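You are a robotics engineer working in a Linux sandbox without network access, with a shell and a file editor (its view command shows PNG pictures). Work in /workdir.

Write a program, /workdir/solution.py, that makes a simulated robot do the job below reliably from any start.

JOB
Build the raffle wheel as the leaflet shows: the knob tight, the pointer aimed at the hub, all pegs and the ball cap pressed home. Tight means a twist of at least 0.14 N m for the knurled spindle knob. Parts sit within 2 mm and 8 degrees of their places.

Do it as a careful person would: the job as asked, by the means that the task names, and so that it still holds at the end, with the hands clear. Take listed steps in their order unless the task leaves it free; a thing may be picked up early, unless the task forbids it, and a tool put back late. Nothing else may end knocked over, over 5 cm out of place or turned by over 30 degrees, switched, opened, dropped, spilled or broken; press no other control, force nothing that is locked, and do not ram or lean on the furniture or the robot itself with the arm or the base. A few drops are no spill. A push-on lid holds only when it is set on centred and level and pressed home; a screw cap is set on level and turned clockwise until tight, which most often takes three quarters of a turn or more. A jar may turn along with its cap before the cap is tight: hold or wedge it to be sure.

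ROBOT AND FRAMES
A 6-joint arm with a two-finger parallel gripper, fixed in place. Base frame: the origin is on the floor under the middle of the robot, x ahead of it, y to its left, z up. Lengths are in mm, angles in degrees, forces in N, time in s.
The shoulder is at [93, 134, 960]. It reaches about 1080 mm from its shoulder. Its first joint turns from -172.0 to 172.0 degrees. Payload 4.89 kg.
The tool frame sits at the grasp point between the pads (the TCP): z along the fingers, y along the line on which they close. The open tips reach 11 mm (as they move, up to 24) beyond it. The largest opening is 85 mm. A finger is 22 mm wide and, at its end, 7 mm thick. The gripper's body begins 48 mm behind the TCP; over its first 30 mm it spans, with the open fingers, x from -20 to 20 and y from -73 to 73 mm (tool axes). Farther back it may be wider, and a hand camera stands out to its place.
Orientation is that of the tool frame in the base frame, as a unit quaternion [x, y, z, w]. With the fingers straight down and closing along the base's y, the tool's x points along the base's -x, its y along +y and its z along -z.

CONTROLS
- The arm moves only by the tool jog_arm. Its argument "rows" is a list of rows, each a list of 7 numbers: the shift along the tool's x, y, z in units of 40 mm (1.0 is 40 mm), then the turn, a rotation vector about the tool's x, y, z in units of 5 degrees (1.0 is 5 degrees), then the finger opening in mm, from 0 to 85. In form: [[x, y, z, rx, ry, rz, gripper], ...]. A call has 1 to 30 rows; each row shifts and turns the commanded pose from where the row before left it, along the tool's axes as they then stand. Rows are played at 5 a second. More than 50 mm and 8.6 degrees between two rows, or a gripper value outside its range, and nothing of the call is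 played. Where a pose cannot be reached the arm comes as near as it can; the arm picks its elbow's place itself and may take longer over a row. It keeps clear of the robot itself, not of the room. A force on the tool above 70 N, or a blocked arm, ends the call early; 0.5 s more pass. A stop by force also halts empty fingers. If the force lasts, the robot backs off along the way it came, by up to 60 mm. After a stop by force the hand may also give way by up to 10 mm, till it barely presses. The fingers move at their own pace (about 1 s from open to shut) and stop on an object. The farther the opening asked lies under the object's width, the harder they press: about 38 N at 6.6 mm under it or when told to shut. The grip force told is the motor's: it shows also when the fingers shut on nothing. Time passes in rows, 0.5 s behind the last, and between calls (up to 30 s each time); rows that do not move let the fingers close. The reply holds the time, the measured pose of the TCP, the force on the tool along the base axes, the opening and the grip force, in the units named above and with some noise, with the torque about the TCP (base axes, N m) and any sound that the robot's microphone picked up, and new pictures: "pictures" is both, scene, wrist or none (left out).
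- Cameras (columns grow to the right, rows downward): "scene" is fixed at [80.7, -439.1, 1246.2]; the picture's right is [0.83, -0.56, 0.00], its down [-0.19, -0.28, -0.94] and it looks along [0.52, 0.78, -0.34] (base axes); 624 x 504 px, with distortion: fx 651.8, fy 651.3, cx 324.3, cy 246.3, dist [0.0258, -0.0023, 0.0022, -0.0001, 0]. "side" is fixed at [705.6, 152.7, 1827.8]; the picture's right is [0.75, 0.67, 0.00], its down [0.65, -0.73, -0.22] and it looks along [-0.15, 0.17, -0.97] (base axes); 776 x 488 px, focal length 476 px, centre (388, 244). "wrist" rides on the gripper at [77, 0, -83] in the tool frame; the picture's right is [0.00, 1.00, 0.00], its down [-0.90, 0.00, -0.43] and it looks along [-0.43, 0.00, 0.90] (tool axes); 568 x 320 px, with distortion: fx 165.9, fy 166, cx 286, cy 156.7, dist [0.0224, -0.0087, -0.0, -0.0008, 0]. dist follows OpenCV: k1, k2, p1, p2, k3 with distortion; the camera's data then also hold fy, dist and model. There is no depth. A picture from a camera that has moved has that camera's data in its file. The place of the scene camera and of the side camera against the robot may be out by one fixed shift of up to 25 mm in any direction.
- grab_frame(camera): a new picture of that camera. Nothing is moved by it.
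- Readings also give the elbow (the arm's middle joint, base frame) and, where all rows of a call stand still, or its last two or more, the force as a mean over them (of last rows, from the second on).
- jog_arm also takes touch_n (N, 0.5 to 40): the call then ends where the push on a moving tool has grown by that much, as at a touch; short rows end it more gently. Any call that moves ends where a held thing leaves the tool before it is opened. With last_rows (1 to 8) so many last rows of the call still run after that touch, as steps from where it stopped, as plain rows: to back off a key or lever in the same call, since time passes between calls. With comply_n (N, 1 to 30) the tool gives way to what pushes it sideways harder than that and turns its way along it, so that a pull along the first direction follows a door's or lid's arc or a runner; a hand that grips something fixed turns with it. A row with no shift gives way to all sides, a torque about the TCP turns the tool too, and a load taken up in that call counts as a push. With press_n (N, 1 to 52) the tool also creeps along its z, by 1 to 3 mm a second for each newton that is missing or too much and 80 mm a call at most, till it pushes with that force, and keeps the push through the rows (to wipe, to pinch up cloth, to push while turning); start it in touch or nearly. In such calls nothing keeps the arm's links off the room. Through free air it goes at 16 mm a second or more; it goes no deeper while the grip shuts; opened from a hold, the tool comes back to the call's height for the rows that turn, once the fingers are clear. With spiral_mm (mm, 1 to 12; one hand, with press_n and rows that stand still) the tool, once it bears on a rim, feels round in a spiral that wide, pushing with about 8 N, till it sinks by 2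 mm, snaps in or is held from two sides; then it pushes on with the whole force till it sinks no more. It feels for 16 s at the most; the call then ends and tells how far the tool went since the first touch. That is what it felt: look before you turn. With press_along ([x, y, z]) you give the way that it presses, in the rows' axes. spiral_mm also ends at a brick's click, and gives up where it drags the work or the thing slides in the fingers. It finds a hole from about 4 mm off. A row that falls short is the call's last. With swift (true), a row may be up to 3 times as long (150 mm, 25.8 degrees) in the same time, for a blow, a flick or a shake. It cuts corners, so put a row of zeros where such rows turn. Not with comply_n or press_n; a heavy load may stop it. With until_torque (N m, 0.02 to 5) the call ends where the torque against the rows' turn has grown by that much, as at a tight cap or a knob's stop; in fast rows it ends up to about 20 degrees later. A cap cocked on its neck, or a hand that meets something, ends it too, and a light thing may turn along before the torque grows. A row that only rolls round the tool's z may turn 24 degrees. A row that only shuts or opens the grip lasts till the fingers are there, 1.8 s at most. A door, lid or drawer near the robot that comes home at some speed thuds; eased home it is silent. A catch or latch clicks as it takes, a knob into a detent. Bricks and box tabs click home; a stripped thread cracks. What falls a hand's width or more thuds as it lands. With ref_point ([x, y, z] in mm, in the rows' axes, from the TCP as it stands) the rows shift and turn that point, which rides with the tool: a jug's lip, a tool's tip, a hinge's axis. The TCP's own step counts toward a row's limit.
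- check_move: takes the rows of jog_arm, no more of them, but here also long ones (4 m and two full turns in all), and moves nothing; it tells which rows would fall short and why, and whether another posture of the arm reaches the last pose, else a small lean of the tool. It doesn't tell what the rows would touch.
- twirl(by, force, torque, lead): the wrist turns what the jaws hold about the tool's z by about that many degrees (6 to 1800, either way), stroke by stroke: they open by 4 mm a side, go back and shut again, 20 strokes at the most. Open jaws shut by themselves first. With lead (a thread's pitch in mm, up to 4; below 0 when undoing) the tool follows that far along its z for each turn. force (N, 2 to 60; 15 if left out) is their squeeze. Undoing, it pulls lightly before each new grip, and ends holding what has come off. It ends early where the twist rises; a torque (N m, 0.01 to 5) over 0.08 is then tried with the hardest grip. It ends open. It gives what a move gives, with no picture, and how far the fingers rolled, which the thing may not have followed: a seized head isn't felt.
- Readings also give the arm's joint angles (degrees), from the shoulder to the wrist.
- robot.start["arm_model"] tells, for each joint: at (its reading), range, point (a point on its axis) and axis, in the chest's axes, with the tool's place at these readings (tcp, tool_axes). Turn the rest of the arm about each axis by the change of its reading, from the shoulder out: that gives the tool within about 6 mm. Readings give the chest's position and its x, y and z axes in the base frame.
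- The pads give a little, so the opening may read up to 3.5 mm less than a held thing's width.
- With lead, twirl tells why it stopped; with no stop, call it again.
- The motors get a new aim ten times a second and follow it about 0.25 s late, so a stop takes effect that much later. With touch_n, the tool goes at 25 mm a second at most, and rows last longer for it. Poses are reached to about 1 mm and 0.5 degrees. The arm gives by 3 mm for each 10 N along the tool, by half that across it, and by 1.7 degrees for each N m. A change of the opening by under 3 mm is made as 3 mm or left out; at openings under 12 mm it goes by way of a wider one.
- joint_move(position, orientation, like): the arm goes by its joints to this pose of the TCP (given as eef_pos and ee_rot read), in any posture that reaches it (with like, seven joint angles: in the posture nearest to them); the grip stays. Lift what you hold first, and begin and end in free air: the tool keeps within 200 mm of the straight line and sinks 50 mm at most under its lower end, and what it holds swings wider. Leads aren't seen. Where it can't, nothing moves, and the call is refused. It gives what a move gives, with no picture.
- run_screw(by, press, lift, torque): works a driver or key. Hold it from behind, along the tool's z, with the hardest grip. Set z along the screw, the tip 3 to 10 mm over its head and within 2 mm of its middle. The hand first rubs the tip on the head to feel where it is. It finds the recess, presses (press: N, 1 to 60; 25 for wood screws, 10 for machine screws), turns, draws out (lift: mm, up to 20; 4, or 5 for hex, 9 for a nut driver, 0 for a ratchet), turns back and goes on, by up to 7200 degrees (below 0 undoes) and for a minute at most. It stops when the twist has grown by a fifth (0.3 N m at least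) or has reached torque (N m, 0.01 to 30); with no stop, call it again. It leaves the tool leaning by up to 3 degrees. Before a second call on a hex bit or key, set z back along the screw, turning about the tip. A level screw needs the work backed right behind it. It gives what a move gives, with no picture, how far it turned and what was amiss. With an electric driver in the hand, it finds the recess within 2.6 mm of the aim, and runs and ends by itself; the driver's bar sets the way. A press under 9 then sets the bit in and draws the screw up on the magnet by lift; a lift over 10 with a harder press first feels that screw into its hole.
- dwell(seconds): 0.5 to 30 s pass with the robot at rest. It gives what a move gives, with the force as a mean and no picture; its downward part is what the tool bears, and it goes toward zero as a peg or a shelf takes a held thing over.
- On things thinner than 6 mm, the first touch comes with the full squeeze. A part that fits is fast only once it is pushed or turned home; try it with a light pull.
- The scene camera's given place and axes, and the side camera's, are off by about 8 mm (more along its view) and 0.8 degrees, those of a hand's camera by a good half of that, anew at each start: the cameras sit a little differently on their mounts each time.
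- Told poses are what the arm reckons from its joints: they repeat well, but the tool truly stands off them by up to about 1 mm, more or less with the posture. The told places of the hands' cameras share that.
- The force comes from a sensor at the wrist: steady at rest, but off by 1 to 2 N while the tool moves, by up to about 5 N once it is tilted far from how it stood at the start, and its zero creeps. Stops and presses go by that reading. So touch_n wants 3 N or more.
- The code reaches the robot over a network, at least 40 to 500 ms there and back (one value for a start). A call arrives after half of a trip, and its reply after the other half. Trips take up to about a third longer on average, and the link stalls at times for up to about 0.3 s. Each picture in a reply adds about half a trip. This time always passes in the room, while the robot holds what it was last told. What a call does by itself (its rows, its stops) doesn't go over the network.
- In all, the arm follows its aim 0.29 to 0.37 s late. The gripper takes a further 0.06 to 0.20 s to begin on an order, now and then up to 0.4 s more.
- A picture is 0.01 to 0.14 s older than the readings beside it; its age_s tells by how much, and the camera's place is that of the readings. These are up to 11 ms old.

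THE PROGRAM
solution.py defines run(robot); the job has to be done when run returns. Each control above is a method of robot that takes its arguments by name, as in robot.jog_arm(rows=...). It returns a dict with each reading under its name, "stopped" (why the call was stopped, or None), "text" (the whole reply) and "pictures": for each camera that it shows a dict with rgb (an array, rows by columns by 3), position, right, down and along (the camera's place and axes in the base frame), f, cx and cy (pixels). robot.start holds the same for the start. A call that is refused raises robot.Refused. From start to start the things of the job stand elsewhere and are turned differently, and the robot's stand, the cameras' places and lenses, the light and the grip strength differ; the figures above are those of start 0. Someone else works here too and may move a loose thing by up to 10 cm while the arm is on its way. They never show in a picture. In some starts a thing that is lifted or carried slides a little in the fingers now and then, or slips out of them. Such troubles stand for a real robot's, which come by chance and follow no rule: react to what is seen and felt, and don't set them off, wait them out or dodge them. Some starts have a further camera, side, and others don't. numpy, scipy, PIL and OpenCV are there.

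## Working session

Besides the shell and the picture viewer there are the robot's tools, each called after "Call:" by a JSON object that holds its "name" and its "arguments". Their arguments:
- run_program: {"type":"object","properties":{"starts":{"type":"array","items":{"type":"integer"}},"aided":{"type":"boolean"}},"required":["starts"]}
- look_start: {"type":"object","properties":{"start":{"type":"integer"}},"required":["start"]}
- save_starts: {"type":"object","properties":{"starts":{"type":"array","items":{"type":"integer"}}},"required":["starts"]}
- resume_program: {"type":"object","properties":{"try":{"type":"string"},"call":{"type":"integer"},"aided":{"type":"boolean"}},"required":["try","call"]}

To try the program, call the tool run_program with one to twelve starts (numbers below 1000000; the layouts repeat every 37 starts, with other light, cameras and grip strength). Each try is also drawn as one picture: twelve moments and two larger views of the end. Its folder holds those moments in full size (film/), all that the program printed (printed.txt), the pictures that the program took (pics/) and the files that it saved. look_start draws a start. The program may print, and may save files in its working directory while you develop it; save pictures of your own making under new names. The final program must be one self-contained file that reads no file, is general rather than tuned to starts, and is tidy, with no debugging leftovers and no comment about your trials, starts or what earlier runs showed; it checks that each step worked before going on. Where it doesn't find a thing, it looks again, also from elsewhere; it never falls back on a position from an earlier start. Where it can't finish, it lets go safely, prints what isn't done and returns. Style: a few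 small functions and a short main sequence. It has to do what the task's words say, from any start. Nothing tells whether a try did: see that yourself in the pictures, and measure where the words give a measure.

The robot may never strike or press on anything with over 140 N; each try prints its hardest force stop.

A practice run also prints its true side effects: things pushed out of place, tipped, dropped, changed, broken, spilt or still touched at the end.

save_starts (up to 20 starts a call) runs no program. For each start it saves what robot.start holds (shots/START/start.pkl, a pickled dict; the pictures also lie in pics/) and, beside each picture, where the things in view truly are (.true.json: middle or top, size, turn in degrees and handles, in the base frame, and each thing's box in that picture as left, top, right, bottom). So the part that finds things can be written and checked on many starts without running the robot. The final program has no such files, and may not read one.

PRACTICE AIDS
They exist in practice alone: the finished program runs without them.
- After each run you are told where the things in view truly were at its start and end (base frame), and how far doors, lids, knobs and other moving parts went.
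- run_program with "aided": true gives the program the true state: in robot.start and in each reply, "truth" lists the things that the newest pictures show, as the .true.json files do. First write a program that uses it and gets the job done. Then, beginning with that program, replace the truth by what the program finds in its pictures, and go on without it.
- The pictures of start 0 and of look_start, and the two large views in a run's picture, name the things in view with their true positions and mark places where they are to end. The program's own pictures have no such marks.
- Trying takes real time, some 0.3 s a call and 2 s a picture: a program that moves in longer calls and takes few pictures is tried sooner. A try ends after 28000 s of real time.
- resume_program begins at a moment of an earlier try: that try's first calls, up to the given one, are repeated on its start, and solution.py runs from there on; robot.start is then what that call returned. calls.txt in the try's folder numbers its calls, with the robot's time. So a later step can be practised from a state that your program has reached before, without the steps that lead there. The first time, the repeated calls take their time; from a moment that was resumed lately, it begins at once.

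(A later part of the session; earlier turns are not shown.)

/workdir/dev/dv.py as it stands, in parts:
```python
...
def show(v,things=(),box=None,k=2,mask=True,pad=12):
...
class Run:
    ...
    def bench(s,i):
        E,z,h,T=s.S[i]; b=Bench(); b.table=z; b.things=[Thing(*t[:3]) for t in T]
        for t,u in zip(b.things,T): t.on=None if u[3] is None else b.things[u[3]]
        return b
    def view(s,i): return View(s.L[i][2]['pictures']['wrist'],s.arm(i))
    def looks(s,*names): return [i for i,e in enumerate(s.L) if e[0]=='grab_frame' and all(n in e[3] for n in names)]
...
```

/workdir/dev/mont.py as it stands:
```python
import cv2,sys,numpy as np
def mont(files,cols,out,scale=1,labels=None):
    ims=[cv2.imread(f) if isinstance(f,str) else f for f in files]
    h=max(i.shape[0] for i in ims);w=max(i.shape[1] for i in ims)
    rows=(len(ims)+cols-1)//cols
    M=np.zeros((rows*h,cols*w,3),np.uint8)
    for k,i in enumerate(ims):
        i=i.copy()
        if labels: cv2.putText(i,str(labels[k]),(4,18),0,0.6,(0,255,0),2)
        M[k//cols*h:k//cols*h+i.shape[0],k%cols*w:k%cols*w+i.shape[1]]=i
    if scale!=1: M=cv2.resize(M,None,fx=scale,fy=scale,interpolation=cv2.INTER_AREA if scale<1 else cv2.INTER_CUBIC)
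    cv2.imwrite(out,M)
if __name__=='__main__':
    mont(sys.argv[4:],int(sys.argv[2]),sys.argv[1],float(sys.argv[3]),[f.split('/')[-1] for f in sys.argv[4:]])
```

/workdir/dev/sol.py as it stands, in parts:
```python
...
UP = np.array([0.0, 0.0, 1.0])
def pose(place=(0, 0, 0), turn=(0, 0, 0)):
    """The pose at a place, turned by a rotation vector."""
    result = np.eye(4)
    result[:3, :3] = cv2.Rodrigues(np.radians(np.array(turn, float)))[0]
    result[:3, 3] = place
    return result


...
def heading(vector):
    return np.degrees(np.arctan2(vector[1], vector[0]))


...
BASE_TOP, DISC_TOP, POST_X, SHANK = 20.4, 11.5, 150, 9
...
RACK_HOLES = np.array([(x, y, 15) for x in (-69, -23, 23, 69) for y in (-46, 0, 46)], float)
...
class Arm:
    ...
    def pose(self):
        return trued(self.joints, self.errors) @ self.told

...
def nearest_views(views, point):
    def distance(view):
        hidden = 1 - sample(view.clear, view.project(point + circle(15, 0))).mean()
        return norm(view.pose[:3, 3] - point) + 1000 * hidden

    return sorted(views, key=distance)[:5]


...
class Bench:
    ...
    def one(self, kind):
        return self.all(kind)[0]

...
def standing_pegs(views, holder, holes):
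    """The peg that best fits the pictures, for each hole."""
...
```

```bash
cd /workdir && cat src/i_handle.py src/j_main.py
```

```text
# ---------------------------------------------------------------- picking up and laying down

def refresh(bench, views, thing, freedom=RESTING):
    """Measures a thing anew where it was last seen."""
    found = measure(bench, views, thing, freedom)
    dbg("  refresh", thing.kind, found.score, found.middle - thing.middle, turn_between(thing.pose, found.pose))
    if min(found.score, fit(views[-1:], found, ()).score + 0.1) < 0.4:
        raise Setback(f"the {thing.kind} is not where it was")
    bench.move(thing, found.pose @ inv(thing.pose))


def lower(arm, tool, force, stride):
    """Goes straight down to a pose, ending early at a touch; returns how far above the pose the tool is."""
    arm.glide(raised(tool, arm.pose[2, 3] - tool[2, 3] - 1.5), tool, stride=stride, touch_n=force)
    return arm.pose[2, 3] - tool[2, 3]


def reach_for(arm, bench, part, plan):
    """Brings the open fingers round a part, measuring its place on the way; beside a flat one they touch down."""
    arm.opening, views = widest_opening(bench.relief(without=part), part.pose @ plan.grip, plan.width), []
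    turn = 20 if part.lying or part.kind in SYMMETRY else FIXED
    for height, play in ((70, FIXED), (25, 0.5)):
        travel(arm, bench, raised(part.pose @ plan.grip, height), settle=0 if views else 6)
        views.append(arm.look())
        refresh(bench, views, part, (20, 20, play, FIXED, FIXED, turn))
    tool, tips = part.pose @ plan.grip, square(PAD, arm.opening / 2 + 7.5, fingertip(arm.opening))
    gap = carry(tool, tips)[:, 2].min() - part.foot
    depth = gap + 4 if gap < 4 else 0
    if lower(arm, raised(tool, 5), 6, 5) > 2 or lower(arm, raised(tool, -depth), 4, 1.3) > depth + 2:
        raise Setback(f"the fingers met something on their way to the {part.kind}")
    if depth and arm.reply["stopped"]:
        dbg("  touched", carry(arm.pose, tips)[:, 2].min() - part.foot, part.foot - bench.table)
        part.pose = raised(part.pose, np.clip(carry(arm.pose, tips)[:, 2].min() - part.foot, -1.5, 1.5))
        refresh(bench, views, part, (20, 20, FIXED, FIXED, FIXED, turn))
        if part.foot > bench.table + 10:  # closing fingers must not bear on another part
            arm.shift(UP * (fingertip(plan.width) - fingertip(arm.opening) + 1.3))


def holding(arm):
    return arm.held is not None and abs(arm.reply["width"] - arm.held_width) < 4


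def check_hold(arm):
    if not holding(arm):
        raise Setback(f"the {arm.held.kind} is not in the fingers")


def take_hold(arm, bench, part, plan):
    if plan.cost == np.inf:
        raise Setback(f"there was no room to grip the {part.kind}")
    reach_for(arm, bench, part, plan)
    arm.fingers(0)
    arm.held = Thing(part.kind, pose(turn=turn_between(arm.pose, part.pose @ plan.grip) * (0, 1, 0)) @ inv(plan.grip))
    arm.held.pose[::2, 3] = (inv(arm.pose) @ part.pose)[::2, 3]  # across the pads the fingers centre and square it
    arm.taken_from, arm.held_width = part.pose, plan.width
    dbg("  grip", arm.reply["width"], arm.reply["force"], (arm.pose - part.pose @ plan.grip)[:3, 3])
    check_hold(arm)


def pick_up(arm, bench, part, plan):
    take_hold(arm, bench, part, plan)
    bench.things.remove(part)
    if part.foot < bench.table + 3:
        bench.vacated.append(part.middle)
    if not arm.shift(UP * 16, stride=5, touch_n=18):
        let_go(arm, bench, part)
        raise Setback(f"the {part.kind} did not come along")


def let_go(arm, bench, placed=None):
    """Opens and rises; placed is the part as it now rests."""
    arm.fingers(max(widest_opening(bench.relief(), arm.pose, arm.held_width), arm.opening))
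    arm.held = None
    bench.things += [placed] if placed else []
    arm.shift(UP * 8, UP * 30, stride=12)


def put_down(arm, bench, rest):
    tool = rest @ inv(arm.held.pose)
    travel(arm, bench, raised(tool, 14), settle=6)
    lower(arm, raised(tool, -1), 5, 2)
    check_hold(arm)
    bench.vacated = [place for place in bench.vacated if norm(place - rest[:3, 3]) > 50]
    let_go(arm, bench, Thing(arm.held.kind, rest))


def nudge(arm, bench, part):
    stroke = best_nudge(bench, part)
    dbg(" nudge", stroke and (stroke[0][:3, 3], stroke[-1][:3, 3], stroke[0][:3, 0]))
    if stroke:
        arm.opening = 0
        bench.tried.append(stroke[0][:3, 3])
        travel(arm, bench, raised(stroke[0], 25), settle=6)
        if lower(arm, stroke[0], 5, 3) < 2:
            arm.glide(stroke[-1], stride=2, touch_n=6)
        arm.shift(UP * 40, stride=10)


# ---------------------------------------------------------------- building in

def look_past_load(arm):
    """Notes whether the part has slid in the fingers, and returns the picture with the part masked."""
    check_hold(arm)
    view = arm.look()
    from_hand = copy(view)
    from_hand.pose = inv(arm.pose) @ view.pose
    swivel, least = (FIXED, 2.2) if arm.held.kind in SAG else (3, 1.2)  # degrees, and pixels that count as a slide
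    play = (1.5, FIXED, 1.5, FIXED, swivel, FIXED)
    found = surest(fit([from_hand], arm.held, reaches, play) for reaches in (NEAR, FAR))
    before, after = (from_hand.project(np.vstack(thing.solids)) for thing in (arm.held, found))
    dbg("  in hand", fit([from_hand], arm.held, ()).score, found.score, norm(after - before, axis=1).mean(), found.middle - arm.held.middle, turn_between(np.eye(4), found.pose @ inv(arm.held.pose))[1])
    fits_better = found.score > max(fit([from_hand], arm.held, ()).score + 0.1, 0.4)
    if fits_better and norm(after - before, axis=1).mean() > least:
        dbg("  SLID")
        arm.held = found
    for solid in arm.held.solids:
        view.hide(carry(arm.pose, solid))
    return view


def vantage(arm, bench, tool, point):
    """A tool pose shifted sideways to where the camera looks most steeply on a point, past hand and load."""
    view = look_past_load(arm)
    shifts = level_grid((0, 0, 0), 200, 20).reshape(-1, 3)
    marks = carry(arm.pose @ inv(tool), point + circle(12, 0) - shifts[:, None])
    hidden = 1 - sample(view.clear, view.project(marks)).mean(1)
    aslant = norm((tool @ inv(arm.pose) @ view.pose)[:2, 3] + shifts[:, :2] - point[:2], axis=1)
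    tools = [pose(shift) @ tool for shift in shifts]
    cost = bench.relief(wary=True).cost(tools, arm.reply["width"], 20, arm.held)[0]
    return tools[np.argmin(cost + 3000 * hidden + aslant + 0.3 * norm(shifts, axis=1))]


def fit_pin(view, base, kind):
    shifts = level_grid((0, 0, 0), 1.5, 1.5).reshape(-1, 3)
    return surest(fit([view], Thing(kind, pose(shift) @ base.pose), NEAR, SLIDING) for shift in shifts)


def find_pin(bench, view, kind):
    """Measures the base by its outline, and more finely by the top of the spindle or the post."""
    base = bench.one("base")
    seen = measure(bench, [deepcopy(view)], base)
    pin = surest(fit_pin(view, start, kind) for start in (base, seen))
    dbg("  pin", pin.score, (pin.pose - base.pose)[:3, 3], "base", seen.score, (seen.pose - base.pose)[:3, 3])
    if seen.score < 0.4 and pin.score < 0.53:
        raise Setback("the base is not where it was")
    bench.move(base, (pin if pin.score > 0.35 else seen).pose @ inv(base.pose))


def line_up(arm, bench, holder, seat):
    """Measures the seat and holds the part just over it; returns the tool's pose for the part at home."""
    pin = PINS.get(arm.held.kind)
    entry = SOLIDS[pin][-1][:, 2].max() - seat[2, 3] if pin else SHANK  # how far up the part meets its seat

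    def tool():
        return holder.pose @ seat @ inv(arm.held.pose)

    home = (holder.pose @ seat)[:3, 3]
    travel(arm, bench, vantage(arm, bench, raised(tool(), bench.table + 95 - home[2]), home + UP * entry), settle=6)
    view = look_past_load(arm)
    if pin:
        find_pin(bench, view, pin)
    else:
        refresh(bench, [view], holder, ROCKING)
    travel(arm, bench, raised(tool(), entry + 8), settle=6, guarded=True)
    views = [view, look_past_load(arm)]
    if not pin:
        refresh(bench, views, holder, ROCKING)
    return tool()


def slides_on(arm, tool, kind):
    """Lowers a loose part: the knob as far as its thread, a thin one only till the fingertips are nearly down."""
    end, enough = {"collar": (2, 8), "washer": (1.5, 3.5), "knob": (0, 10)}.get(kind, (-2, 2.2))
    for force in (5, 9):
        height = end + lower(arm, raised(tool, end), force + 3 * (kind == "wheel"), 2.5)
        dbg("   slide", force, height, arm.reply["force"])
        if height < enough:
            return True
    return False


def press(arm, tool, limit, deepest):
    """Goes down step by step till the part snaps in or resists; returns how far it sank under load."""
    unloaded, heights, push = arm.reply["force"][2], [], 0
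    while push < limit and arm.pose[2, 3] > tool[2, 3] + deepest and "snap" not in arm.heard and len(heights) < 25:
        if not arm.shift(-UP * np.clip((limit + 1 - push) / 4, 1.1, 2.5)):
            break
        push = arm.reply["force"][2] - unloaded
        heights += [arm.pose[2, 3]] * bool(heights or push > 2.5)
        dbg("   press", limit, arm.pose[2, 3] - tool[2, 3], push, arm.heard)
    return np.ptp(heights or [0])


def sinks_in(arm, tool, kind):
    """Tries a peg or the cap with a push that cannot slide it in the fingers; if it enters, it is pushed on."""
    force, doubt, beyond = (22, 4.5, 1) if arm.held else (48, 2.5, 3)
    unloaded = arm.reply["force"][2]
    if press(arm, tool, 8, -1) < 1.5 and arm.pose[2, 3] - tool[2, 3] > SHANK - SAG[kind] - doubt:
        return False
    press(arm, tool, force, -SAG[kind] - beyond)
    if kind == "cap" and "snap" not in arm.heard and arm.reply["force"][2] < unloaded + 3:
        raise Setback("the cap did not meet its pin")
    return True


def press_top(arm, bench, part):
    """Presses on a part's top with the shut fingertips."""
    top = carry(part.pose, UP * SOLIDS[part.kind][-1][:, 2].max())
    choices = list(product(range(0, 360, 30), (0, 15)))
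    tools = [hand_pose(top, yaw, lean) @ pose(-UP * fingertip(0)) for yaw, lean in choices]
    cost, joints = bench.relief(without=part).cost(tools, 0, 50)
    cost += [9 * lean for _, lean in choices] + 0.2 * np.nan_to_num(np.abs(joints - arm.joints).max(1))
    arm.opening, tool = 0, tools[np.argmin(cost + CHANCE.uniform(0, 20, len(tools)))]
    travel(arm, bench, raised(tool, 10), settle=6, guarded=True)
    sinks_in(arm, tool, part.kind)
    arm.shift(UP * 40, stride=10)


def straighten(arm, bench, peg):
    """Shuts the fingers on a peg that has jammed aslant, half way home."""
    peg.pose = raised(peg.pose, SHANK / 2)
    take_hold(arm, bench, peg, best_grip(arm, bench.relief(without=peg), peg, peg.pose[None]))
    let_go(arm, bench)
    peg.pose = raised(peg.pose, -SHANK / 2)


def press_home(arm, bench, part):
    home = part.pose
    for _ in range(4):
        press_top(arm, bench, part)
        if "snap" in arm.heard:
            part.pose = home
            return
        if part.kind == "peg":
            straighten(arm, bench, part)
    raise Setback(f"the {part.kind} did not snap home")


def tighten(arm):
    """Screws the held knob down till the wrist feels it tight."""
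    for _ in range(6):
        arm.reply = arm.robot.twirl(by=720, force=15, torque=0.2, lead=1.25)
        dbg("   twirl", arm.reply["stopped"])
        if arm.reply["stopped"]:
            break
    if "torque asked" not in str(arm.reply["stopped"]):
        raise Setback("the knob did not get tight")


def likeliest_offset(expected, misses, scale):
    """Where the seat most likely is, along and across the hand, given the offsets at which the part caught."""
    offsets = level_grid(expected, 3 * scale, 0.2 * scale).reshape(-1, 3)
    odds = np.exp(-norm((offsets - expected) / (1.5, 1.1, 1) / scale, axis=1) ** 2)
    for miss in misses:
        odds *= 1 - 0.9 * np.exp(-norm((offsets - miss) / scale, axis=1) ** 2)
    return offsets[odds.argmax()]


def feel_home(arm, bench, holder, seat):
    """Takes the held part home; where it catches, it is lifted off and tried a little to the side."""
    kind, misses = arm.held.kind, []
    goes_home, scale = (sinks_in, 1) if kind in SAG else (slides_on, 0.7)
    for _ in range(10):
        tool = line_up(arm, bench, holder, seat)
        above, axes = arm.pose[2, 3] - tool[2, 3], level(yaw=heading(tool[:, 1]) - 90)[:3, :3]
        expected = arm.offsets.setdefault((kind, round(tool[2, 0] / 0.4)), np.zeros(3))
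        aim = pose(axes @ likeliest_offset(expected, misses, scale)) @ tool
        for drop in (3, 4.7, 6.5):  # each step corrects the side error that the last one left
            arm.glide(raised(aim, above - drop), stride=2)
        offset = ((arm.pose - tool) @ arm.held.pose)[:3, 3] @ axes * (1, 1, 0)
        dbg("   aimed", ((arm.pose - aim) @ arm.held.pose)[:3, 3])
        arm.heard = ""
        is_home = goes_home(arm, aim, kind)
        dbg("   try", offset[0], offset[1], is_home, ((arm.pose - aim) @ arm.held.pose)[:3, 3], arm.reply["force"])
        check_hold(arm)
        if is_home:
            expected += (offset - expected) / (2 if misses else 4)
            return
        misses.append(offset)
        arm.shift(UP * (tool[2, 3] + above - arm.pose[2, 3]), stride=6)
    raise Setback(f"the {kind} did not go home")


def confirm(arm, bench, part):
    """Looks whether a loose-fitting part sits on its pin, as the base may have been shifted at the last moment."""
    view, base = arm.look(), bench.one("base")
    seen, pin = fit([view], part), fit_pin(view, base, PINS[part.kind])
    under = pin if pin.score > 0.5 else fit([hide_others(bench, view, base)], base)
    dbg("  confirm", seen.score, pin.score, under.score, (seen.pose - under.pose @ pose(SEATS[part.kind]))[:3, 3], turn_between(part.pose, seen.pose)[2])
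    if min(seen.score, under.score) < 0.3 or apart(seen.pose, under.pose @ pose(SEATS[part.kind])) > 6:
        raise Setback(f"the {part.kind} was not seen in its place")


def build_in(arm, bench, holder, seat):
    """Fits the held part; it counts as built in only once that has been felt, heard or seen."""
    feel_home(arm, bench, holder, seat)
    part = Thing(arm.held.kind, holder.pose @ seat)
    if part.kind == "knob":
        tighten(arm)
    let_go(arm, bench, part)
    if part.kind in SAG and "snap" not in arm.heard:
        press_home(arm, bench, part)
    if part.kind not in ("knob", *SAG):
        confirm(arm, bench, part)
    part.on = holder


def fasten_in_place(arm, bench, part):
    """Finishes a knob or cap that is on its pin already, as pulling it off might lift the base."""
    base, arm.heard = bench.one("base"), ""
    if part.kind == "knob":
        take_hold(arm, bench, part, best_delivery(arm, bench.relief(without=part), part, part.pose[None]))
        tighten(arm)
        let_go(arm, bench)
    part.pose = base.pose @ pose(SEATS[part.kind])
    if part.kind == "cap":
        press_home(arm, bench, part)
    part.on = base


def make_room_for_pointer(arm, bench):
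    """Turns the wheel by its hub, if need be, till the pointer's tongue fits between two pegs."""
    base, wheel = bench.one("base"), bench.one("wheel")
    for _ in range(3):
        refresh(bench, [look_at(arm, bench, wheel.middle)], wheel, ROCKING)
        error = wrap(heading(base.pose[:, 0]) - heading(wheel.pose[:, 0]), 30)
        dbg("  wheel off by", error)
        if abs(error) < 7:
            return
        plan = best_grip(arm, bench.relief(without=wheel), wheel, wheel.pose[None] @ level(yaw=error))
        take_hold(arm, bench, wheel, plan)
        motion = about(wheel.middle, np.r_[0, 0, 0, 0, 0, error])
        arm.follow([motion @ arm.pose], touch_n=8)
        bench.move(wheel, motion)
        let_go(arm, bench)
    raise Setback("a peg stands in the pointer's way")


def advance(arm, bench, kind):
    """Builds in one part of a kind, or lays it where it can be gripped for that. Stray pegs come first."""
    if kind == "pointer":
        make_room_for_pointer(arm, bench)
    holder, seats = homes(bench, kind)
    loose = bench.loose(kind)
    for part in sorted(loose, key=lambda part: (part.on is not None, part.foot < bench.table + 10, -part.score)):
        if kind in ("knob", "cap") and part.upright and apart(part.pose, holder.pose @ seats[0]) < 4:
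            return fasten_in_place(arm, bench, part)
        plan = best_delivery(arm, bench.relief(without=part), part, holder.pose @ seats)
        dbg(kind, part.middle, part.lying, "cost", plan.cost)
        if plan.cost < np.inf:
            pick_up(arm, bench, part, plan)
            return build_in(arm, bench, holder, inv(holder.pose) @ plan.goal)
        plan = best_stopover(arm, bench, part, holder.pose @ seats)
        dbg(" stopover", plan.cost)
        if plan.cost < np.inf:
            pick_up(arm, bench, part, plan)
            return put_down(arm, bench, plan.goal)
    if not loose:
        raise Setback(f"no {kind} was found")
    nudge(arm, bench, CHANCE.choice(loose))
    raise Setback(f"there was no room to grip the {kind}")


# ---------------------------------------------------------------- the job

ATTEMPTS = 8  # at each step
PATIENCE = 8000  # seconds for the whole job


def free_hand(arm, bench):
    """Lays down what the hand holds, and rises."""
    try:
        if holding(arm):
            return put_down(arm, bench, arm.taken_from)
    except Setback as setback:
        print(f"Could not lay the part down: {setback}")
    let_go(arm, bench)


def run(robot):
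    arm, bench = Arm(robot), Bench()
    setbacks, surveyed = [], False
    while (steps := bench.steps_left()) and setbacks.count(steps) < ATTEMPTS and arm.reply["time_s"] < PATIENCE:
        try:
            if not arm.errors.all():
                get_bearings(arm, bench, len(setbacks))
            if not surveyed:
                survey(arm, bench, len(setbacks))
                surveyed = True
            else:
                advance(arm, bench, steps[0])
        except (Setback, robot.Refused) as setback:
            print(f"Setback: {setback}")
            dbg("SETBACK", setback)
            setbacks, surveyed = setbacks + [steps], False
            free_hand(arm, bench)
    arm.shift(UP * 60)
    print(f"Not done: {', '.join(bench.steps_left())}" if bench.steps_left() else "The raffle wheel is built.")
```

```bash
cd /workdir && grep -n "cal \|fingers \| rack \[" runs/033_start317/dbg.txt | head -12; ls runs/033_start317 | head -30; cat dev/at.py; sed -n 1,200p dev/dv.py | head -80
```

```text
2:[18 21] fingers 0.83 [ 2.33 -0.2  -2.68]
6:[35 56] cal [ 1.3   0.12 -2.96  0.16  0.15  0.52 -0.3   0.17 -0.08  0.01] 753.86 [0.95, 0.96, 0.97, 0.92, 0.89, 0.95, 0.93, 0.89]
10:[58 93] rack [0.54 0.28 0.1  0.26 0.11]
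14:[74 120] standing rack [-0.18 -0.17  0.36  0.39  0.39  0.41  0.45  0.5   0.53  0.54  0.65  0.66]
95:[230 414] rack [0.59 0.44 0.26 0.1  0.19 0.15 0.17 0.09 0.18]
99:[246 437] standing rack [-0.16 -0.16  0.37  0.44  0.49  0.5   0.5   0.52  0.55  0.57  0.62  0.66]
317:[577 1106] rack [0.61]
321:[593 1128] standing rack [-0.18 -0.18 -0.18 -0.16 -0.13 -0.12 -0.12 -0.12 -0.11 -0.1   0.4   0.61]
420:[813 1603] rack [0.65]
424:[829 1624] standing rack [-0.19 -0.18 -0.17 -0.16 -0.16 -0.15 -0.14 -0.14 -0.12 -0.11 -0.08  0.43]
445:[909 1833] rack [0.62]
449:[925 1856] standing rack [-0.19 -0.19 -0.19 -0.18 -0.16 -0.16 -0.15 -0.15 -0.13 -0.1  -0.1   0.38]
bench.pkl
bench1.pkl
bench2.pkl
bench3.pkl
bench4.pkl
bench5.pkl
bench6.pkl
bench7.pkl
bench8.pkl
bench9.pkl
calls.txt
dbg.txt
film
film.png
pics
printed.txt
rec.pkl
solution.py
state.pkl
"at.py RUN start:call[:kind[:zoom]] ... : pictures with the believed outlines"
import sys; sys.path.insert(0,'/workdir/dev')
from dv import *
ims=[]; C={}
for a in sys.argv[2:]:
    w=a.split(':'); n,i=int(w[0]),int(w[1]); R=C.setdefault(n,None) or Run(int(sys.argv[1]),n); C[n]=R
    while R.L[i][0]!='grab_frame': i-=1
    v=R.view(i); b=R.bench(i); arm=R.arm(i); T=[t for t in b.things if len(w)>2 and w[2] in(t.kind,'all')]
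    if len(w)>2 and w[2]=='held': T=[Thing(arm.held.kind,arm.pose@arm.held.pose)]
    if len(w)>3:
        T=[min(T,key=lambda t:norm((t.middle-arm.pose[:3,3])[:2]))]; im=show(v,T if w[3]!='n' else [],box=(lambda c:[*(c-(71,40)),*(c+(71,40))])(v.project(T[0].middle)),k=4,mask=w[3]!='n')
    else: im=show(v,T,k=1,mask=bool(T))
    cv2.putText(im,f'{n}:{i}',(4,14),0,.5,(0,255,255)); ims.append(im)
mont(ims,3,'/tmp/a.png',1)
import sys,pickle,glob,json; sys.path.insert(0,'/workdir/dev')
from sol import *
import sol
from mont import mont
np.set_printoptions(suppress=True,linewidth=200,precision=2)
MOUNT=pose((76.9,0,-83.03),(-20,-20,88.37))
class Fake:
    def __init__(s,start):
        T=pose(start['eef_pos'],Rotation.from_quat(start['ee_rot']).as_rotvec(degrees=True))@MOUNT
        s.start={**start,'pictures':{**start.get('pictures',{}),'wrist':dict(rgb=np.zeros((9,9,3)),f=1,cx=0,cy=0,position=T[:3,3],right=T[:3,0],down=T[:3,1],along=T[:3,2])}}
class Real:
    def __init__(s,start): s.start=start
def mkview(pic,reply,errors=np.zeros(10)):
    a=Arm(Fake(reply)); a.errors=np.array(errors,float); v=View(pic,a); v.tool=a.pose; return v
def start(n): return pickle.load(open(f'/workdir/shots/{n}/start.pkl','rb'))
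def truth(n):
    out={}
    for f in glob.glob(f'/workdir/shots/{n%37}/pics/*.true.json'):
        for t in json.load(open(f))['things']: out[(t['name'],tuple(t['centre']))]=t
    return list(out.values())
def rec(run,n):
    f=open(f'/workdir/runs/{run:03d}_start{n}/rec.pkl','rb'); out=[]
    while True:
        try: e=pickle.load(f)
        except Exception: return out
        for p in e[2]['pictures'].values(): p['rgb']=cv2.imdecode(p['rgb'],1)
        out.append(e)
def startno(run): return int(glob.glob(f'/workdir/runs/{run:03d}_*')[0].split('start')[-1])
def show(v,things=(),box=None,k=2,mask=True,pad=12):
    pts=[v.project(outline(v,t)[0]) for t in things]
    if isinstance(box,str):
        uv=np.vstack(pts); c=(uv.min(0)+uv.max(0))/2; r=(uv.max(0)-uv.min(0)).max()/2+pad; box=[*(c-r),*(c+r)]; k=k/(2*r)
    if box is None: box=[0,0,*v.rgb.shape[1::-1]]
    im=v.rgb[...,::-1].copy()
    if mask: im[...,0]+=(1-v.clear)*60
    M=np.array([[k,0,-box[0]*k],[0,k,-box[1]*k]],float)
    im=cv2.warpAffine(im,M,(int(round((box[2]-box[0])*k)),int(round((box[3]-box[1])*k))),flags=cv2.INTER_CUBIC).clip(0,255).astype(np.uint8)
    for t,uv in zip(things,pts):
        uv=(uv-box[:2])*k
        for p in uv.clip(-9,9999): cv2.circle(im,tuple(np.round(p).astype(int).tolist()),1 if k>3 else 0,(255,255,0),-1)
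        if len(uv): cv2.putText(im,f'{t.kind[:3]}{t.score*100:.0f}',tuple(uv.max(0).clip(-99,9999).astype(int).tolist()),0,.4,(255,0,0),1)
    return im
S11=(3,8,11,12,15,18,20,21,24,30,33,36)
def views11(n):
    E,z=pickle.load(open('/workdir/dev/cal11.pkl','rb'))[n]; L=rec(11,n); V=[]
    for i,e in enumerate(L):
        if e[0]=='grab_frame': V.append(mkview(e[2]['pictures']['wrist'],L[i-1][2],E)); V[-1].truth=e[2]['truth']
    return V,z+.5
KIND={'raffle wheel base':'base','brass thrust collar':'collar','number wheel':'wheel','blue fibre washer':'washer','green pillar':'pillar','brass pointer':'pointer','knurled spindle knob':'knob','wheel peg':'peg'}
def true_thing(t,dz=0):
    k=KIND.get(t['name'],'cap'); c=np.array(t['centre'],float); T=level([*c[:2],t['foot_top_z'][0]+dz],t['yaw'])
    if k=='base': T=T@pose((-25,0,0))
    if k=='pointer': T=T@pose((11.5,0,0))
    if k=='peg' and t['tilt']>45: T=T@pose((16.5,0,6),(0,-90,0))
    return Thing(k,T)
def load(run,n):
    E,z,leaf,things=pickle.load(open(f'/workdir/runs/{run:03d}_start{n}/bench.pkl','rb')); L=rec(run,n); V=[]; last=L[0][2]
    for i,e in enumerate(L):
        if e[0]=='grab_frame': v=mkview(e[2]['pictures']['wrist'],last,E); v.truth=e[2].get('truth'); v.stack=e[3]; v.i=i; V.append(v)
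        else: last=e[2]
    return V,z,leaf,[Thing(*t[:2]) for t in things]
class Run:
    "a recorded run: state(i) is what the program believed when it made call i"
    def __init__(s,run,n):
        s.L=rec(run,n); s.mount=Arm(Real(s.L[0][2])).mount if run>17 and s.L[0][2].get('time_s')==0 else MOUNT; s.S={}; s.n=n; f=open(f'/workdir/runs/{run:03d}_start{n}/state.pkl','rb')
        while True:
            try: e=pickle.load(f); s.S[e[0]]=e[1:]
            except Exception: break
    def arm(s,i):
        j=i
        while 'eef_pos' not in s.L[j][2]: j-=1
        a=Arm(Fake(s.L[j][2])); a.mount=s.mount; E,z,h,T=s.S[max(i,1)]; a.errors=E; a.held=h and Thing(*h); return a
    def bench(s,i):
        E,z,h,T=s.S[i]; b=Bench(); b.table=z; b.things=[Thing(*t[:3]) for t in T]
        for t,u in zip(b.things,T): t.on=None if u[3] is None else b.things[u[3]]
        return b
    def view(s,i): return View(s.L[i][2]['pictures']['wrist'],s.arm(i))
    def looks(s,*names): return [i for i,e in enumerate(s.L) if e[0]=='grab_frame' and all(n in e[3] for n in names)]
    def true(s,i,kind,near):
        return min((t for t in s.L[i][2]['truth'] if KIND.get(t['name'],'cap')==kind),key=lambda t:norm(np.array(t['centre'])-near),default=None)
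```

```bash
cd /workdir && cat src/d_view.py src/e_spot.py
```

```text
# ---------------------------------------------------------------- pictures

EDGE_COLOURS = np.array([[0.25, 0.25, 0.25], [1, -1, 0], [0.5, 0.5, -1]], np.float32)  # hue counts more than shade
NEAR, FAR = (3, 2, 1.5, 1), (7, 4, 2.5, 1.5, 1)  # within how many pixels the rounds of a fit look for edges
FIXED = 0.01
RESTING = (20, 20, FIXED, FIXED, FIXED, 20)  # how far a fit may shift a thing along x, y and z, and turn it about them
ROCKING = (20, 20, 0.5, 0.3, 0.3, 20)
SLIDING = (2, 2, FIXED, FIXED, FIXED, FIXED)


class View:
    """One picture with its camera; in the hand camera's, the fingers are masked."""

    def __init__(self, picture, arm=None):
        self.rgb = picture["rgb"].astype(np.float32)
        fx, fy = picture["f"], picture.get("fy", picture["f"])
        self.lens = np.array([[fx, 0, picture["cx"]], [0, fy, picture["cy"]], [0, 0, 1]])
        self.dist = np.array(picture.get("dist", np.zeros(5)), float)
        axes = Rotation.from_matrix(np.column_stack([picture[axis] for axis in ("right", "down", "along")]))
        self.pose = pose(picture["position"], axes.as_rotvec(degrees=True))
        self.clear = np.pad(np.ones(np.subtract(self.rgb.shape[:2], 8), np.float32), 4)
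        if arm:
            self.joints, self.told = arm.joints, arm.told @ arm.mount
            self.correct(arm.errors)
            for box in hand_boxes(arm.reply["width"])[:-3] + [((-23, 23), (-40, 40), (-60, -48))]:
                self.hide(carry(arm.pose, list(product(*box))))

    def correct(self, errors):
        self.pose = trued(self.joints, errors) @ self.told @ pose(errors[:3], errors[3:6])
        return self

    def hide(self, solid):
        hull = cv2.convexHull(self.project(solid).round().astype(np.int32))
        cv2.polylines(cv2.fillConvexPoly(self.clear, hull, 0), [hull], True, 0, 3)

    def project(self, points):
        local = (points - self.pose[:3, 3]) @ self.pose[:3, :3]
        x, y = (local[..., i] / np.maximum(local[..., 2], 1) for i in (0, 1))
        k1, k2, p1, p2, k3 = self.dist
        r2 = np.minimum(x * x + y * y, 4.5)
        gain = 1 + r2 * (k1 + r2 * (k2 + r2 * k3)) + 2 * np.clip(p1 * y + p2 * x, -0.1, 0.1)
        return np.stack([x * gain + p2 * r2, y * gain + p1 * r2], -1) * self.lens.diagonal()[:2] + self.lens[:2, 2]

    def rays(self, pixels):
        flat = cv2.undistortPoints(np.array(pixels, float).reshape(-1, 1, 2), self.lens, self.dist)[:, 0]
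        return unit(np.column_stack([flat, np.ones(len(flat))]) @ self.pose[:3, :3].T)

    def from_above(self, grid):
        """The colours at a grid of points, and where they are in view."""
        pixels = self.project(grid)
        return sample(self.rgb, pixels), sample(self.clear, pixels) > 0.9


def sample(image, pixels):
    where = np.array(pixels, np.float32, ndmin=3).clip(-9, 9999)
    return cv2.remap(image, where, None, cv2.INTER_CUBIC).reshape(pixels.shape[:-1] + image.shape[2:])


def level_grid(middle, reach, cell):
    steps = np.arange(-reach, reach + cell / 2, cell)
    return np.stack(np.meshgrid(steps, steps, [0.0]), -1)[:, :, 0] + middle


def outline(view, thing):
    """Points on a thing's silhouette and marks that it does not hide itself, with their normals in the picture."""
    solids = thing.solids
    rims = [solid[cv2.convexHull(view.project(solid).astype(np.float32), returnPoints=False)[:, 0]] for solid in solids]
    lines = [np.vstack([rim, rim[:1]]) for rim in rims]
    facing = unit(view.pose[:3, 3] - thing.pose[:3, 3]) @ thing.pose[:3, 2]
    if abs(facing) > 0.1:
        lines += [carry(thing.pose, mark) for mark in (MARKS if facing > 0 else UNDERSIDES).get(thing.kind, ())]
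    points, normals, owners = [], [], []
    for owner, line in enumerate(lines):
        pixels = view.project(line)
        legs = np.diff(pixels, axis=0)
        run = np.r_[0, np.cumsum(norm(np.diff(pixels.clip(-100, 700), axis=0), axis=1) + 1e-6)]
        count = int(np.clip(run[-1] / 1.5, 6, 400 if thing.kind == "base" else 150))
        leg, part = np.divmod(np.interp((np.arange(count) + 0.5) * run[-1] / count, run, np.arange(len(run))), 1)
        leg = leg.astype(int)
        points.append(line[leg] + part[:, None] * (line[leg + 1] - line[leg]))
        normals.append(unit(legs[leg, ::-1] * (1, -1)))
        owners.append(np.full(count, owner))
    points, normals, owners = np.vstack(points), np.vstack(normals), np.concatenate(owners)
    pixels, shown = view.project(points), np.ones(len(points), bool)
    in_front = (owners >= len(solids)) & (facing < 0 or thing.kind in PINS.values())
    for owner, line in enumerate(lines[:len(solids)]):
        corners = view.project(line)
        outward = unit(np.diff(corners, axis=0)[:, ::-1] * (1, -1))
        covered = (pixels @ outward.T - (corners[1:] * outward).sum(1)).max(1) < 0.3
        if owner or thing.kind not in MARKS:  # what rises from a marked first piece shows against it
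            shown &= ~covered | (owners == owner) | in_front
    return points[shown], normals[shown]


def find_edges(view, pixels, normals, reach, flatten):
    """How far along each normal the strongest colour edge lies, and whether there is one."""
    along = np.arange(-reach - 0.75, reach + 0.8, 0.25)
    colours = sample(view.rgb, pixels[:, None] + normals[:, None] * along[:, None])
    colours = colours @ EDGE_COLOURS.T * (150 / (np.abs(colours).mean(2, keepdims=True) + 8)) ** flatten
    slope, along = norm(colours[:, 4:] - colours[:, :-4], axis=2), along[3:-3]
    before, here, after = slope[:, :-2], slope[:, 1:-1], slope[:, 2:]
    peaks = here * (here >= before) * (here > after) * (1 - 0.4 * (along / reach) ** 2)
    best = np.arange(len(peaks)), peaks.argmax(1)
    fine = 0.125 * (before - after)[best] / np.minimum((before - 2 * here + after)[best], -1e-6)
    return along[best[1]] + fine.clip(-0.2, 0.2), peaks[best] > 5


def match(view, thing, reach):
    """Outline points with an edge near them, their normals, those edges' pixels, and the count of points in view."""
    points, normals = outline(view, thing)
    pixels = view.project(points)
    seen = sample(view.clear, pixels) > 0.9
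    offset, found = find_edges(view, pixels, normals, reach, 0.75 if thing.kind == "peg" else 0.3)
    use = seen & found
    return points[use], normals[use], (pixels + normals * offset[:, None])[use], seen


def misfit(view, matched, motion=np.eye(4)):
    points, normals, edges, _ = matched
    return ((view.project(carry(motion, points)) - edges) * normals).sum(1)


def about(middle, change):
    """The motion by a shift and a turn (six numbers) about a point."""
    return pose(middle + change[:3], change[3:]) @ pose(-middle)


def ranked(things):
    return sorted(things, key=lambda thing: -thing.score)


def surest(things):
    return max(things, key=lambda thing: thing.score, default=None)


def fit(views, thing, reaches=NEAR, freedom=RESTING):
    """The thing moved onto the edges in the pictures; its score is the share of its outline that lies on them."""
    thing, total = replace(thing), np.zeros(6)
    stiffness = np.diag(1 / np.square(freedom))
    for reach in reaches:
        matches = [(view, match(view, thing, reach)) for view in views]
        middle, change = thing.solids[-1].mean(0), np.zeros(6)
        gaps = [np.concatenate([misfit(*pair, about(middle, probe)) for pair in matches])
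                for probe in np.eye(7, 6) * 0.1]
        slopes = (np.array(gaps[:6]) - gaps[6]) / 0.1
        for scale in (reach, reach / 2, reach / 4):
            weighted = slopes / (1 + ((gaps[6] + change @ slopes) / scale) ** 2)
            change = -np.linalg.solve(weighted @ slopes.T + stiffness, weighted @ gaps[6] + stiffness @ total)
        thing.pose, total = about(middle, change) @ thing.pose, total + change
    matches = [(view, match(view, thing, 2.2)) for view in views]
    seen = np.concatenate([matched[3] for _, matched in matches])
    on_edge = sum(np.clip(1.5 - 1.25 * np.abs(misfit(*pair)), 0, 1).sum() for pair in matches)
    return replace(thing, score=on_edge / max(seen.sum(), min(0.7 * len(seen) / len(views), 60)))


# ---------------------------------------------------------------- finding things

TINTS = {  # weights of log(red / green), log(green / blue) and log(green) that set each kind off against the table
    "wheel": (1, 0, 0), "base": (0.5, -0.5, -0.3), "rack": (0, 1, -0.3),
    "collar": (-0.5, 1, 0), "knob": (-0.5, 1, 0), "pointer": (-0.5, 1, 0),
    "washer": (-0.3, -0.5, 0), "pillar": (-1, 0, 0), "cap": (0.5, 0, 0), "peg": (-1.5, -1.5, 0),
}
LARGE = ("base", "wheel", "rack")
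LEAFLET_TOP = 270


def shades(rgb):
    return np.log(np.maximum(rgb, 0) + 8) @ np.float32([[1, 0, 0], [-1, 1, 1], [0, -1, 0]])


def stencils(thing, cell):
    """Masks from above, about the thing's middle, of where its tint should be and where not."""
    middle, border = thing.middle, 4
    size = int(np.abs(np.vstack(thing.solids) - middle)[:, :2].max() / cell) + border + 2
    inside = np.zeros((2 * size + 1, 2 * size + 1), np.float32)
    for solid in thing.solids:
        cv2.fillConvexPoly(inside, cv2.convexHull(((solid - middle)[:, :2] / cell + size).round().astype(np.int32)), 1)
    ring = cv2.dilate(inside, cv2.getStructuringElement(cv2.MORPH_ELLIPSE, (2 * border + 1,) * 2)) - inside
    local = np.moveaxis(carry(inv(thing.pose), level_grid(middle, size * cell, cell)), 2, 0)
    if thing.kind == "wheel":  # red sectors against green ones
        wave = np.cos(np.radians(3 * heading(local)))
        return inside * (wave > 0.8), inside * (wave < -0.8)
    bare = norm(local[:2], axis=0) > 115 if thing.kind == "base" else 1  # the wheel may be on it
    return cv2.erode(inside, None) * bare, ring


def tint_map(views, kind, grid):
    """The tint that most pictures agree on at each point of a grid, and where enough of them show it."""
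    tints = np.sort([np.where(seen, shades(rgb) @ np.float32(TINTS[kind]), np.inf)
                     for rgb, seen in (view.from_above(grid) for view in views)], axis=0)
    count = np.isfinite(tints).sum(0)
    seen = count >= (2 if len(views) > 3 else 1)
    return np.where(seen, np.take_along_axis(tints, (count[None] - 1) // 2, 0)[0], 0), seen


def spot(views, rests, ground, around, reach, most):
    """For each patch of a kind's tint near a point, a few guesses at how the thing rests there."""
    kind, foot = rests[0].kind, rests[0].foot
    cell = 5 if kind in LARGE else 2
    grid = level_grid((*around[:2], min(rests[0].middle[2], foot + 14)), reach, cell)
    tint, seen = tint_map(views, kind, grid)
    tint = cv2.medianBlur(tint, 5) if kind in LARGE else tint
    free = np.abs(ground.height(grid, 0) - foot) < 3
    seen &= free | (kind not in LARGE)
    layers, contrasts = np.dstack([seen, seen * tint, seen * tint ** 2]), []
    for rest in rests:
        sums = [cv2.filter2D(layers, -1, mask / mask.sum(), borderType=0) for mask in stencils(rest, cell)]
        share, mean, power = np.moveaxis(sums, 3, 0)
        mean, power = mean / np.maximum(share, 0.05), power / np.maximum(share, 0.05)
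        contrasts.append((mean[0] - mean[1]) / np.sqrt(np.abs(power - mean ** 2).sum(0) + 0.02) * share.min(0))
    contrasts = np.array(contrasts) * free * (norm(grid - SHOULDER, axis=2) < 1130)
    groups = np.array_split(range(len(rests)), min(len(rests), 3))
    for _ in range(most):
        best = contrasts.max(0)
        if best.max() < (1 if kind in ("base", "wheel") else 0.6):
            return
        near = norm(grid - grid[best == best.max()][0], axis=2) < 4 * cell ** 2
        guesses = []
        for group in groups:
            local = contrasts[:, near][group]
            which, where = np.unravel_index(local.argmax(), local.shape)
            guesses.append(rests[group[which]].over(grid[near][where]))
        contrasts[:, near] = 0
        yield guesses


def stands_out(views, thing):
    """By how much the thing has more of its tint than what lies round it."""
    body, gains = max(thing.solids, key=lambda solid: np.ptp(solid, axis=0).prod()), []
    for view in views:
        rim = cv2.convexHull(view.project(body).astype(np.float32))[:, 0]
        inner, outer = (rim.mean(0) + share * (rim - rim.mean(0)) for share in (0.7, 1.4))
        if sample(view.clear, inner).mean() > 0.8:
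            gains.append(np.median(shades(sample(view.rgb, inner)), 0) - np.median(shades(sample(view.rgb, outer)), 0))
    return np.median(gains, 0) @ TINTS[thing.kind] if gains else 0


def ways_to_lie(kind, height, tilt=0):
    period, step = {"wheel": (120, 15), "base": (360, 8), "rack": (180, 10)}.get(kind, (SYMMETRY.get(kind, 1), 15))
    return [at_rest(kind, UP * height, yaw, tilt) for yaw in range(0, 360 if tilt % 180 else period, step)]


def nearest_views(views, point):
    def distance(view):
        hidden = 1 - sample(view.clear, view.project(point + circle(15, 0))).mean()
        return norm(view.pose[:3, 3] - point) + 1000 * hidden

    return sorted(views, key=distance)[:5]


def find(views, rests, ground, around, reach, most, spread=0):
    """Things that lie near a point in one of the given ways; the fits also start that spread off each patch."""
    found, shifts = [], level_grid((0, 0, 0), spread, spread or 1).reshape(-1, 3)
    for guesses in spot(views, rests, ground, around, reach, most):
        near = nearest_views(views, guesses[0].middle)
        starts = [replace(guess, pose=pose(shift) @ guess.pose) for guess in guesses for shift in shifts]
        thing = surest(fit(near, start, (5, *NEAR)) for start in starts)
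        if thing.kind in LARGE or stands_out(near, thing) > 0.1:
            found.append(thing)
    return found


def comb(views, rests, ground, around):
    """The best fits from starts all over a top whose colours may hide a part's tint."""
    places, rough = level_grid(around, 200, 12).reshape(-1, 3), []
    for place in places[np.abs(ground.height(places, 0) - rests[0].foot) < 3]:
        near = nearest_views(views, place)[:3]
        rough += [fit(near, rest.over(place), (5, 3)) for rest in rests[::3]]
    return [fit(nearest_views(views, thing.middle), thing) for thing in ranked(rough)[:30]]


def features(view):
    grey = cv2.normalize(np.log(view.rgb.mean(2) + 8), None, 0, 255, cv2.NORM_MINMAX).astype(np.uint8)
    keys, looks = cv2.SIFT_create(contrastThreshold=0.02).detectAndCompute(grey, view.clear.astype(np.uint8))
    return view.pose[:3, 3], view.rays([key.pt for key in keys] + [(0, 0)]), looks


def point_cloud(views):
    """The places of features that show in two pictures."""
    points, marked = [np.zeros(3)], [found for found in map(features, views) if len(found[1]) > 5]
    for (eye, rays, looks), (other_eye, other_rays, other_looks) in combinations(marked, 2):
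        for best, second in cv2.BFMatcher().knnMatch(looks, other_looks, 2):
            if best.distance < 0.85 * second.distance and norm(other_eye - eye) > 50:
                pair = np.column_stack([rays[best.queryIdx], -other_rays[best.trainIdx]])
                depths = np.linalg.lstsq(pair, other_eye - eye, rcond=None)[0]
                if norm(eye + pair @ depths - other_eye) < 5 and depths.min() > 60:
                    points.append(eye + depths[0] * pair[:, 0])
    return np.array(points)


def find_leaflet(views, table):
    """The leaflet on its stand as a flight of steps; it is the slanting plane with the most features."""
    slant, width, planes = np.tan(np.radians(30)), 435, []
    points = point_cloud(views) - UP * table
    points = points[(points[:, 2] > 30) & (points[:, 2] < LEAFLET_TOP)]
    for yaw in range(360):
        x, y, z = carry(level(yaw=-yaw), points).T
        counts, bounds = np.histogram(x - slant * z, np.arange(300, 1400, 4))
        foot = bounds[np.convolve(counts, np.ones(3), "same").argmax()] + 2
        planes.append((y[np.abs(x - slant * z - foot) < 6], foot, yaw))
    across, foot, yaw = max(planes, key=lambda plane: len(plane[0]))
    if len(across) < 40:
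        raise Setback("the leaflet was not found")
    left, right = np.percentile(across, (2, 98))
    frame = level(UP * table, yaw) @ pose((foot, (left + right) / 2, 0))
    half = width - min(right - left, width) / 2
    return [carry(frame, block(100 - slant * z / 2, half, 0, z + 10, 100 + slant * z / 2))
            for z in range(0, LEAFLET_TOP, 10)]
```

```bash
cd /workdir && cat > /tmp/p.py <<'E'
import sys; sys.path.insert(0,'/workdir/dev')
from dv import *
R=Run(33,317)
idx=[i for i in R.looks('survey') if i<=74]
print(idx)
V=[R.view(i) for i in idx]
b=R.bench(80); rack=b.one('rack')
print(rack.pose[:3,3],heading(rack.pose[:,0]),b.table)
T={}
for i in idx:
    for t in R.L[i][2]['truth']:
        if 'peg' in t['name'] or 'rack' in t['name']: T[(t['name'],tuple(t['centre']))]=t
for k,t in T.items(): print(k,t.get('tilt'),t.get('yaw'),t.get('foot_top_z'))
sol.dbg=lambda *a:None
pegs=standing_pegs(V,rack,RACK_HOLES)
for p,h in zip(pegs,RACK_HOLES): print(p.middle,p.score,(p.pose-rack.pose@pose(h-SHANK*UP))[:3,3])
near=nearest_views(V,rack.middle)
ims=[show(v,[rack]+[p for p in pegs if p.score>0],box='a',k=480) for v in near]+[show(near[0],[rack],box='a',k=480)]
mont(ims,3,'/tmp/a.png',1)
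E
python /tmp/p.py
```

```text
[38, 40, 42, 44, 46, 48, 50, 52, 54, 56, 58, 60, 62, 64, 66, 68, 70, 72, 74]
[ 680.75 -244.04  753.86] 45.115262989584124 753.8608303284542
('wheel peg', (699.0, -163.0, 772.0)) 0 -135.0 [756.0, 789.0]
('wheel peg', (666.0, -195.0, 772.0)) 0 -135.0 [756.0, 789.0]
('wheel peg', (634.0, -228.0, 772.0)) 0 -135.0 [756.0, 789.0]
('wheel peg', (601.0, -260.0, 772.0)) 0 -135.0 [756.0, 789.0]
('wheel peg', (669.0, -103.0, 756.0)) 90 -167.0 [750.0, 762.0]
('wheel peg', (699.0, -228.0, 772.0)) 0 -135.0 [756.0, 789.0]
('wheel peg', (666.0, -260.0, 772.0)) 0 -135.0 [756.0, 789.0]
('wheel peg', (548.0, -313.0, 756.0)) 90 -2.0 [750.0, 762.0]
('wheel peg', (764.0, -228.0, 772.0)) 0 -135.0 [756.0, 789.0]
[ 665.17 -324.96  776.36] 0.5381783130433444 [ 0.52  0.42 -0.  ]
[ 631.97 -291.64  776.36] -0.17222354288545613 [-0.08  1.28  0.  ]
[ 599.36 -259.31  776.36] 0.41319902332998304 [-0.1   1.15 -0.  ]
[ 697.79 -293.18  776.36] 0.6578404188135886 [ 0.68 -0.38 -0.  ]
[ 663.91 -259.61  776.36] 0.651352462631852 [-0.6   0.72 -0.  ]
[ 631.75 -226.85  776.36] 0.450450267150144 [-0.18  1.02 -0.  ]
[ 728.53 -260.07  776.36] 0.5270823458285611 [-1.04  0.13 -0.  ]
[ 695.99 -227.5   776.36] 0.503078886778536 [-0.99  0.24  0.  ]
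[ 664.06 -194.81  776.36] 0.3868702003041233 [-0.33  0.47  0.  ]
[ 761.68 -227.92  776.36] 0.3905069394796118 [-0.35 -0.32  0.  ]
[ 729.21 -194.87  776.36] -0.18386279080369505 [-0.23  0.28  0.  ]
[ 696.37 -162.19  776.36] 0.35805119458684453 [-0.48  0.5  -0.  ]
```

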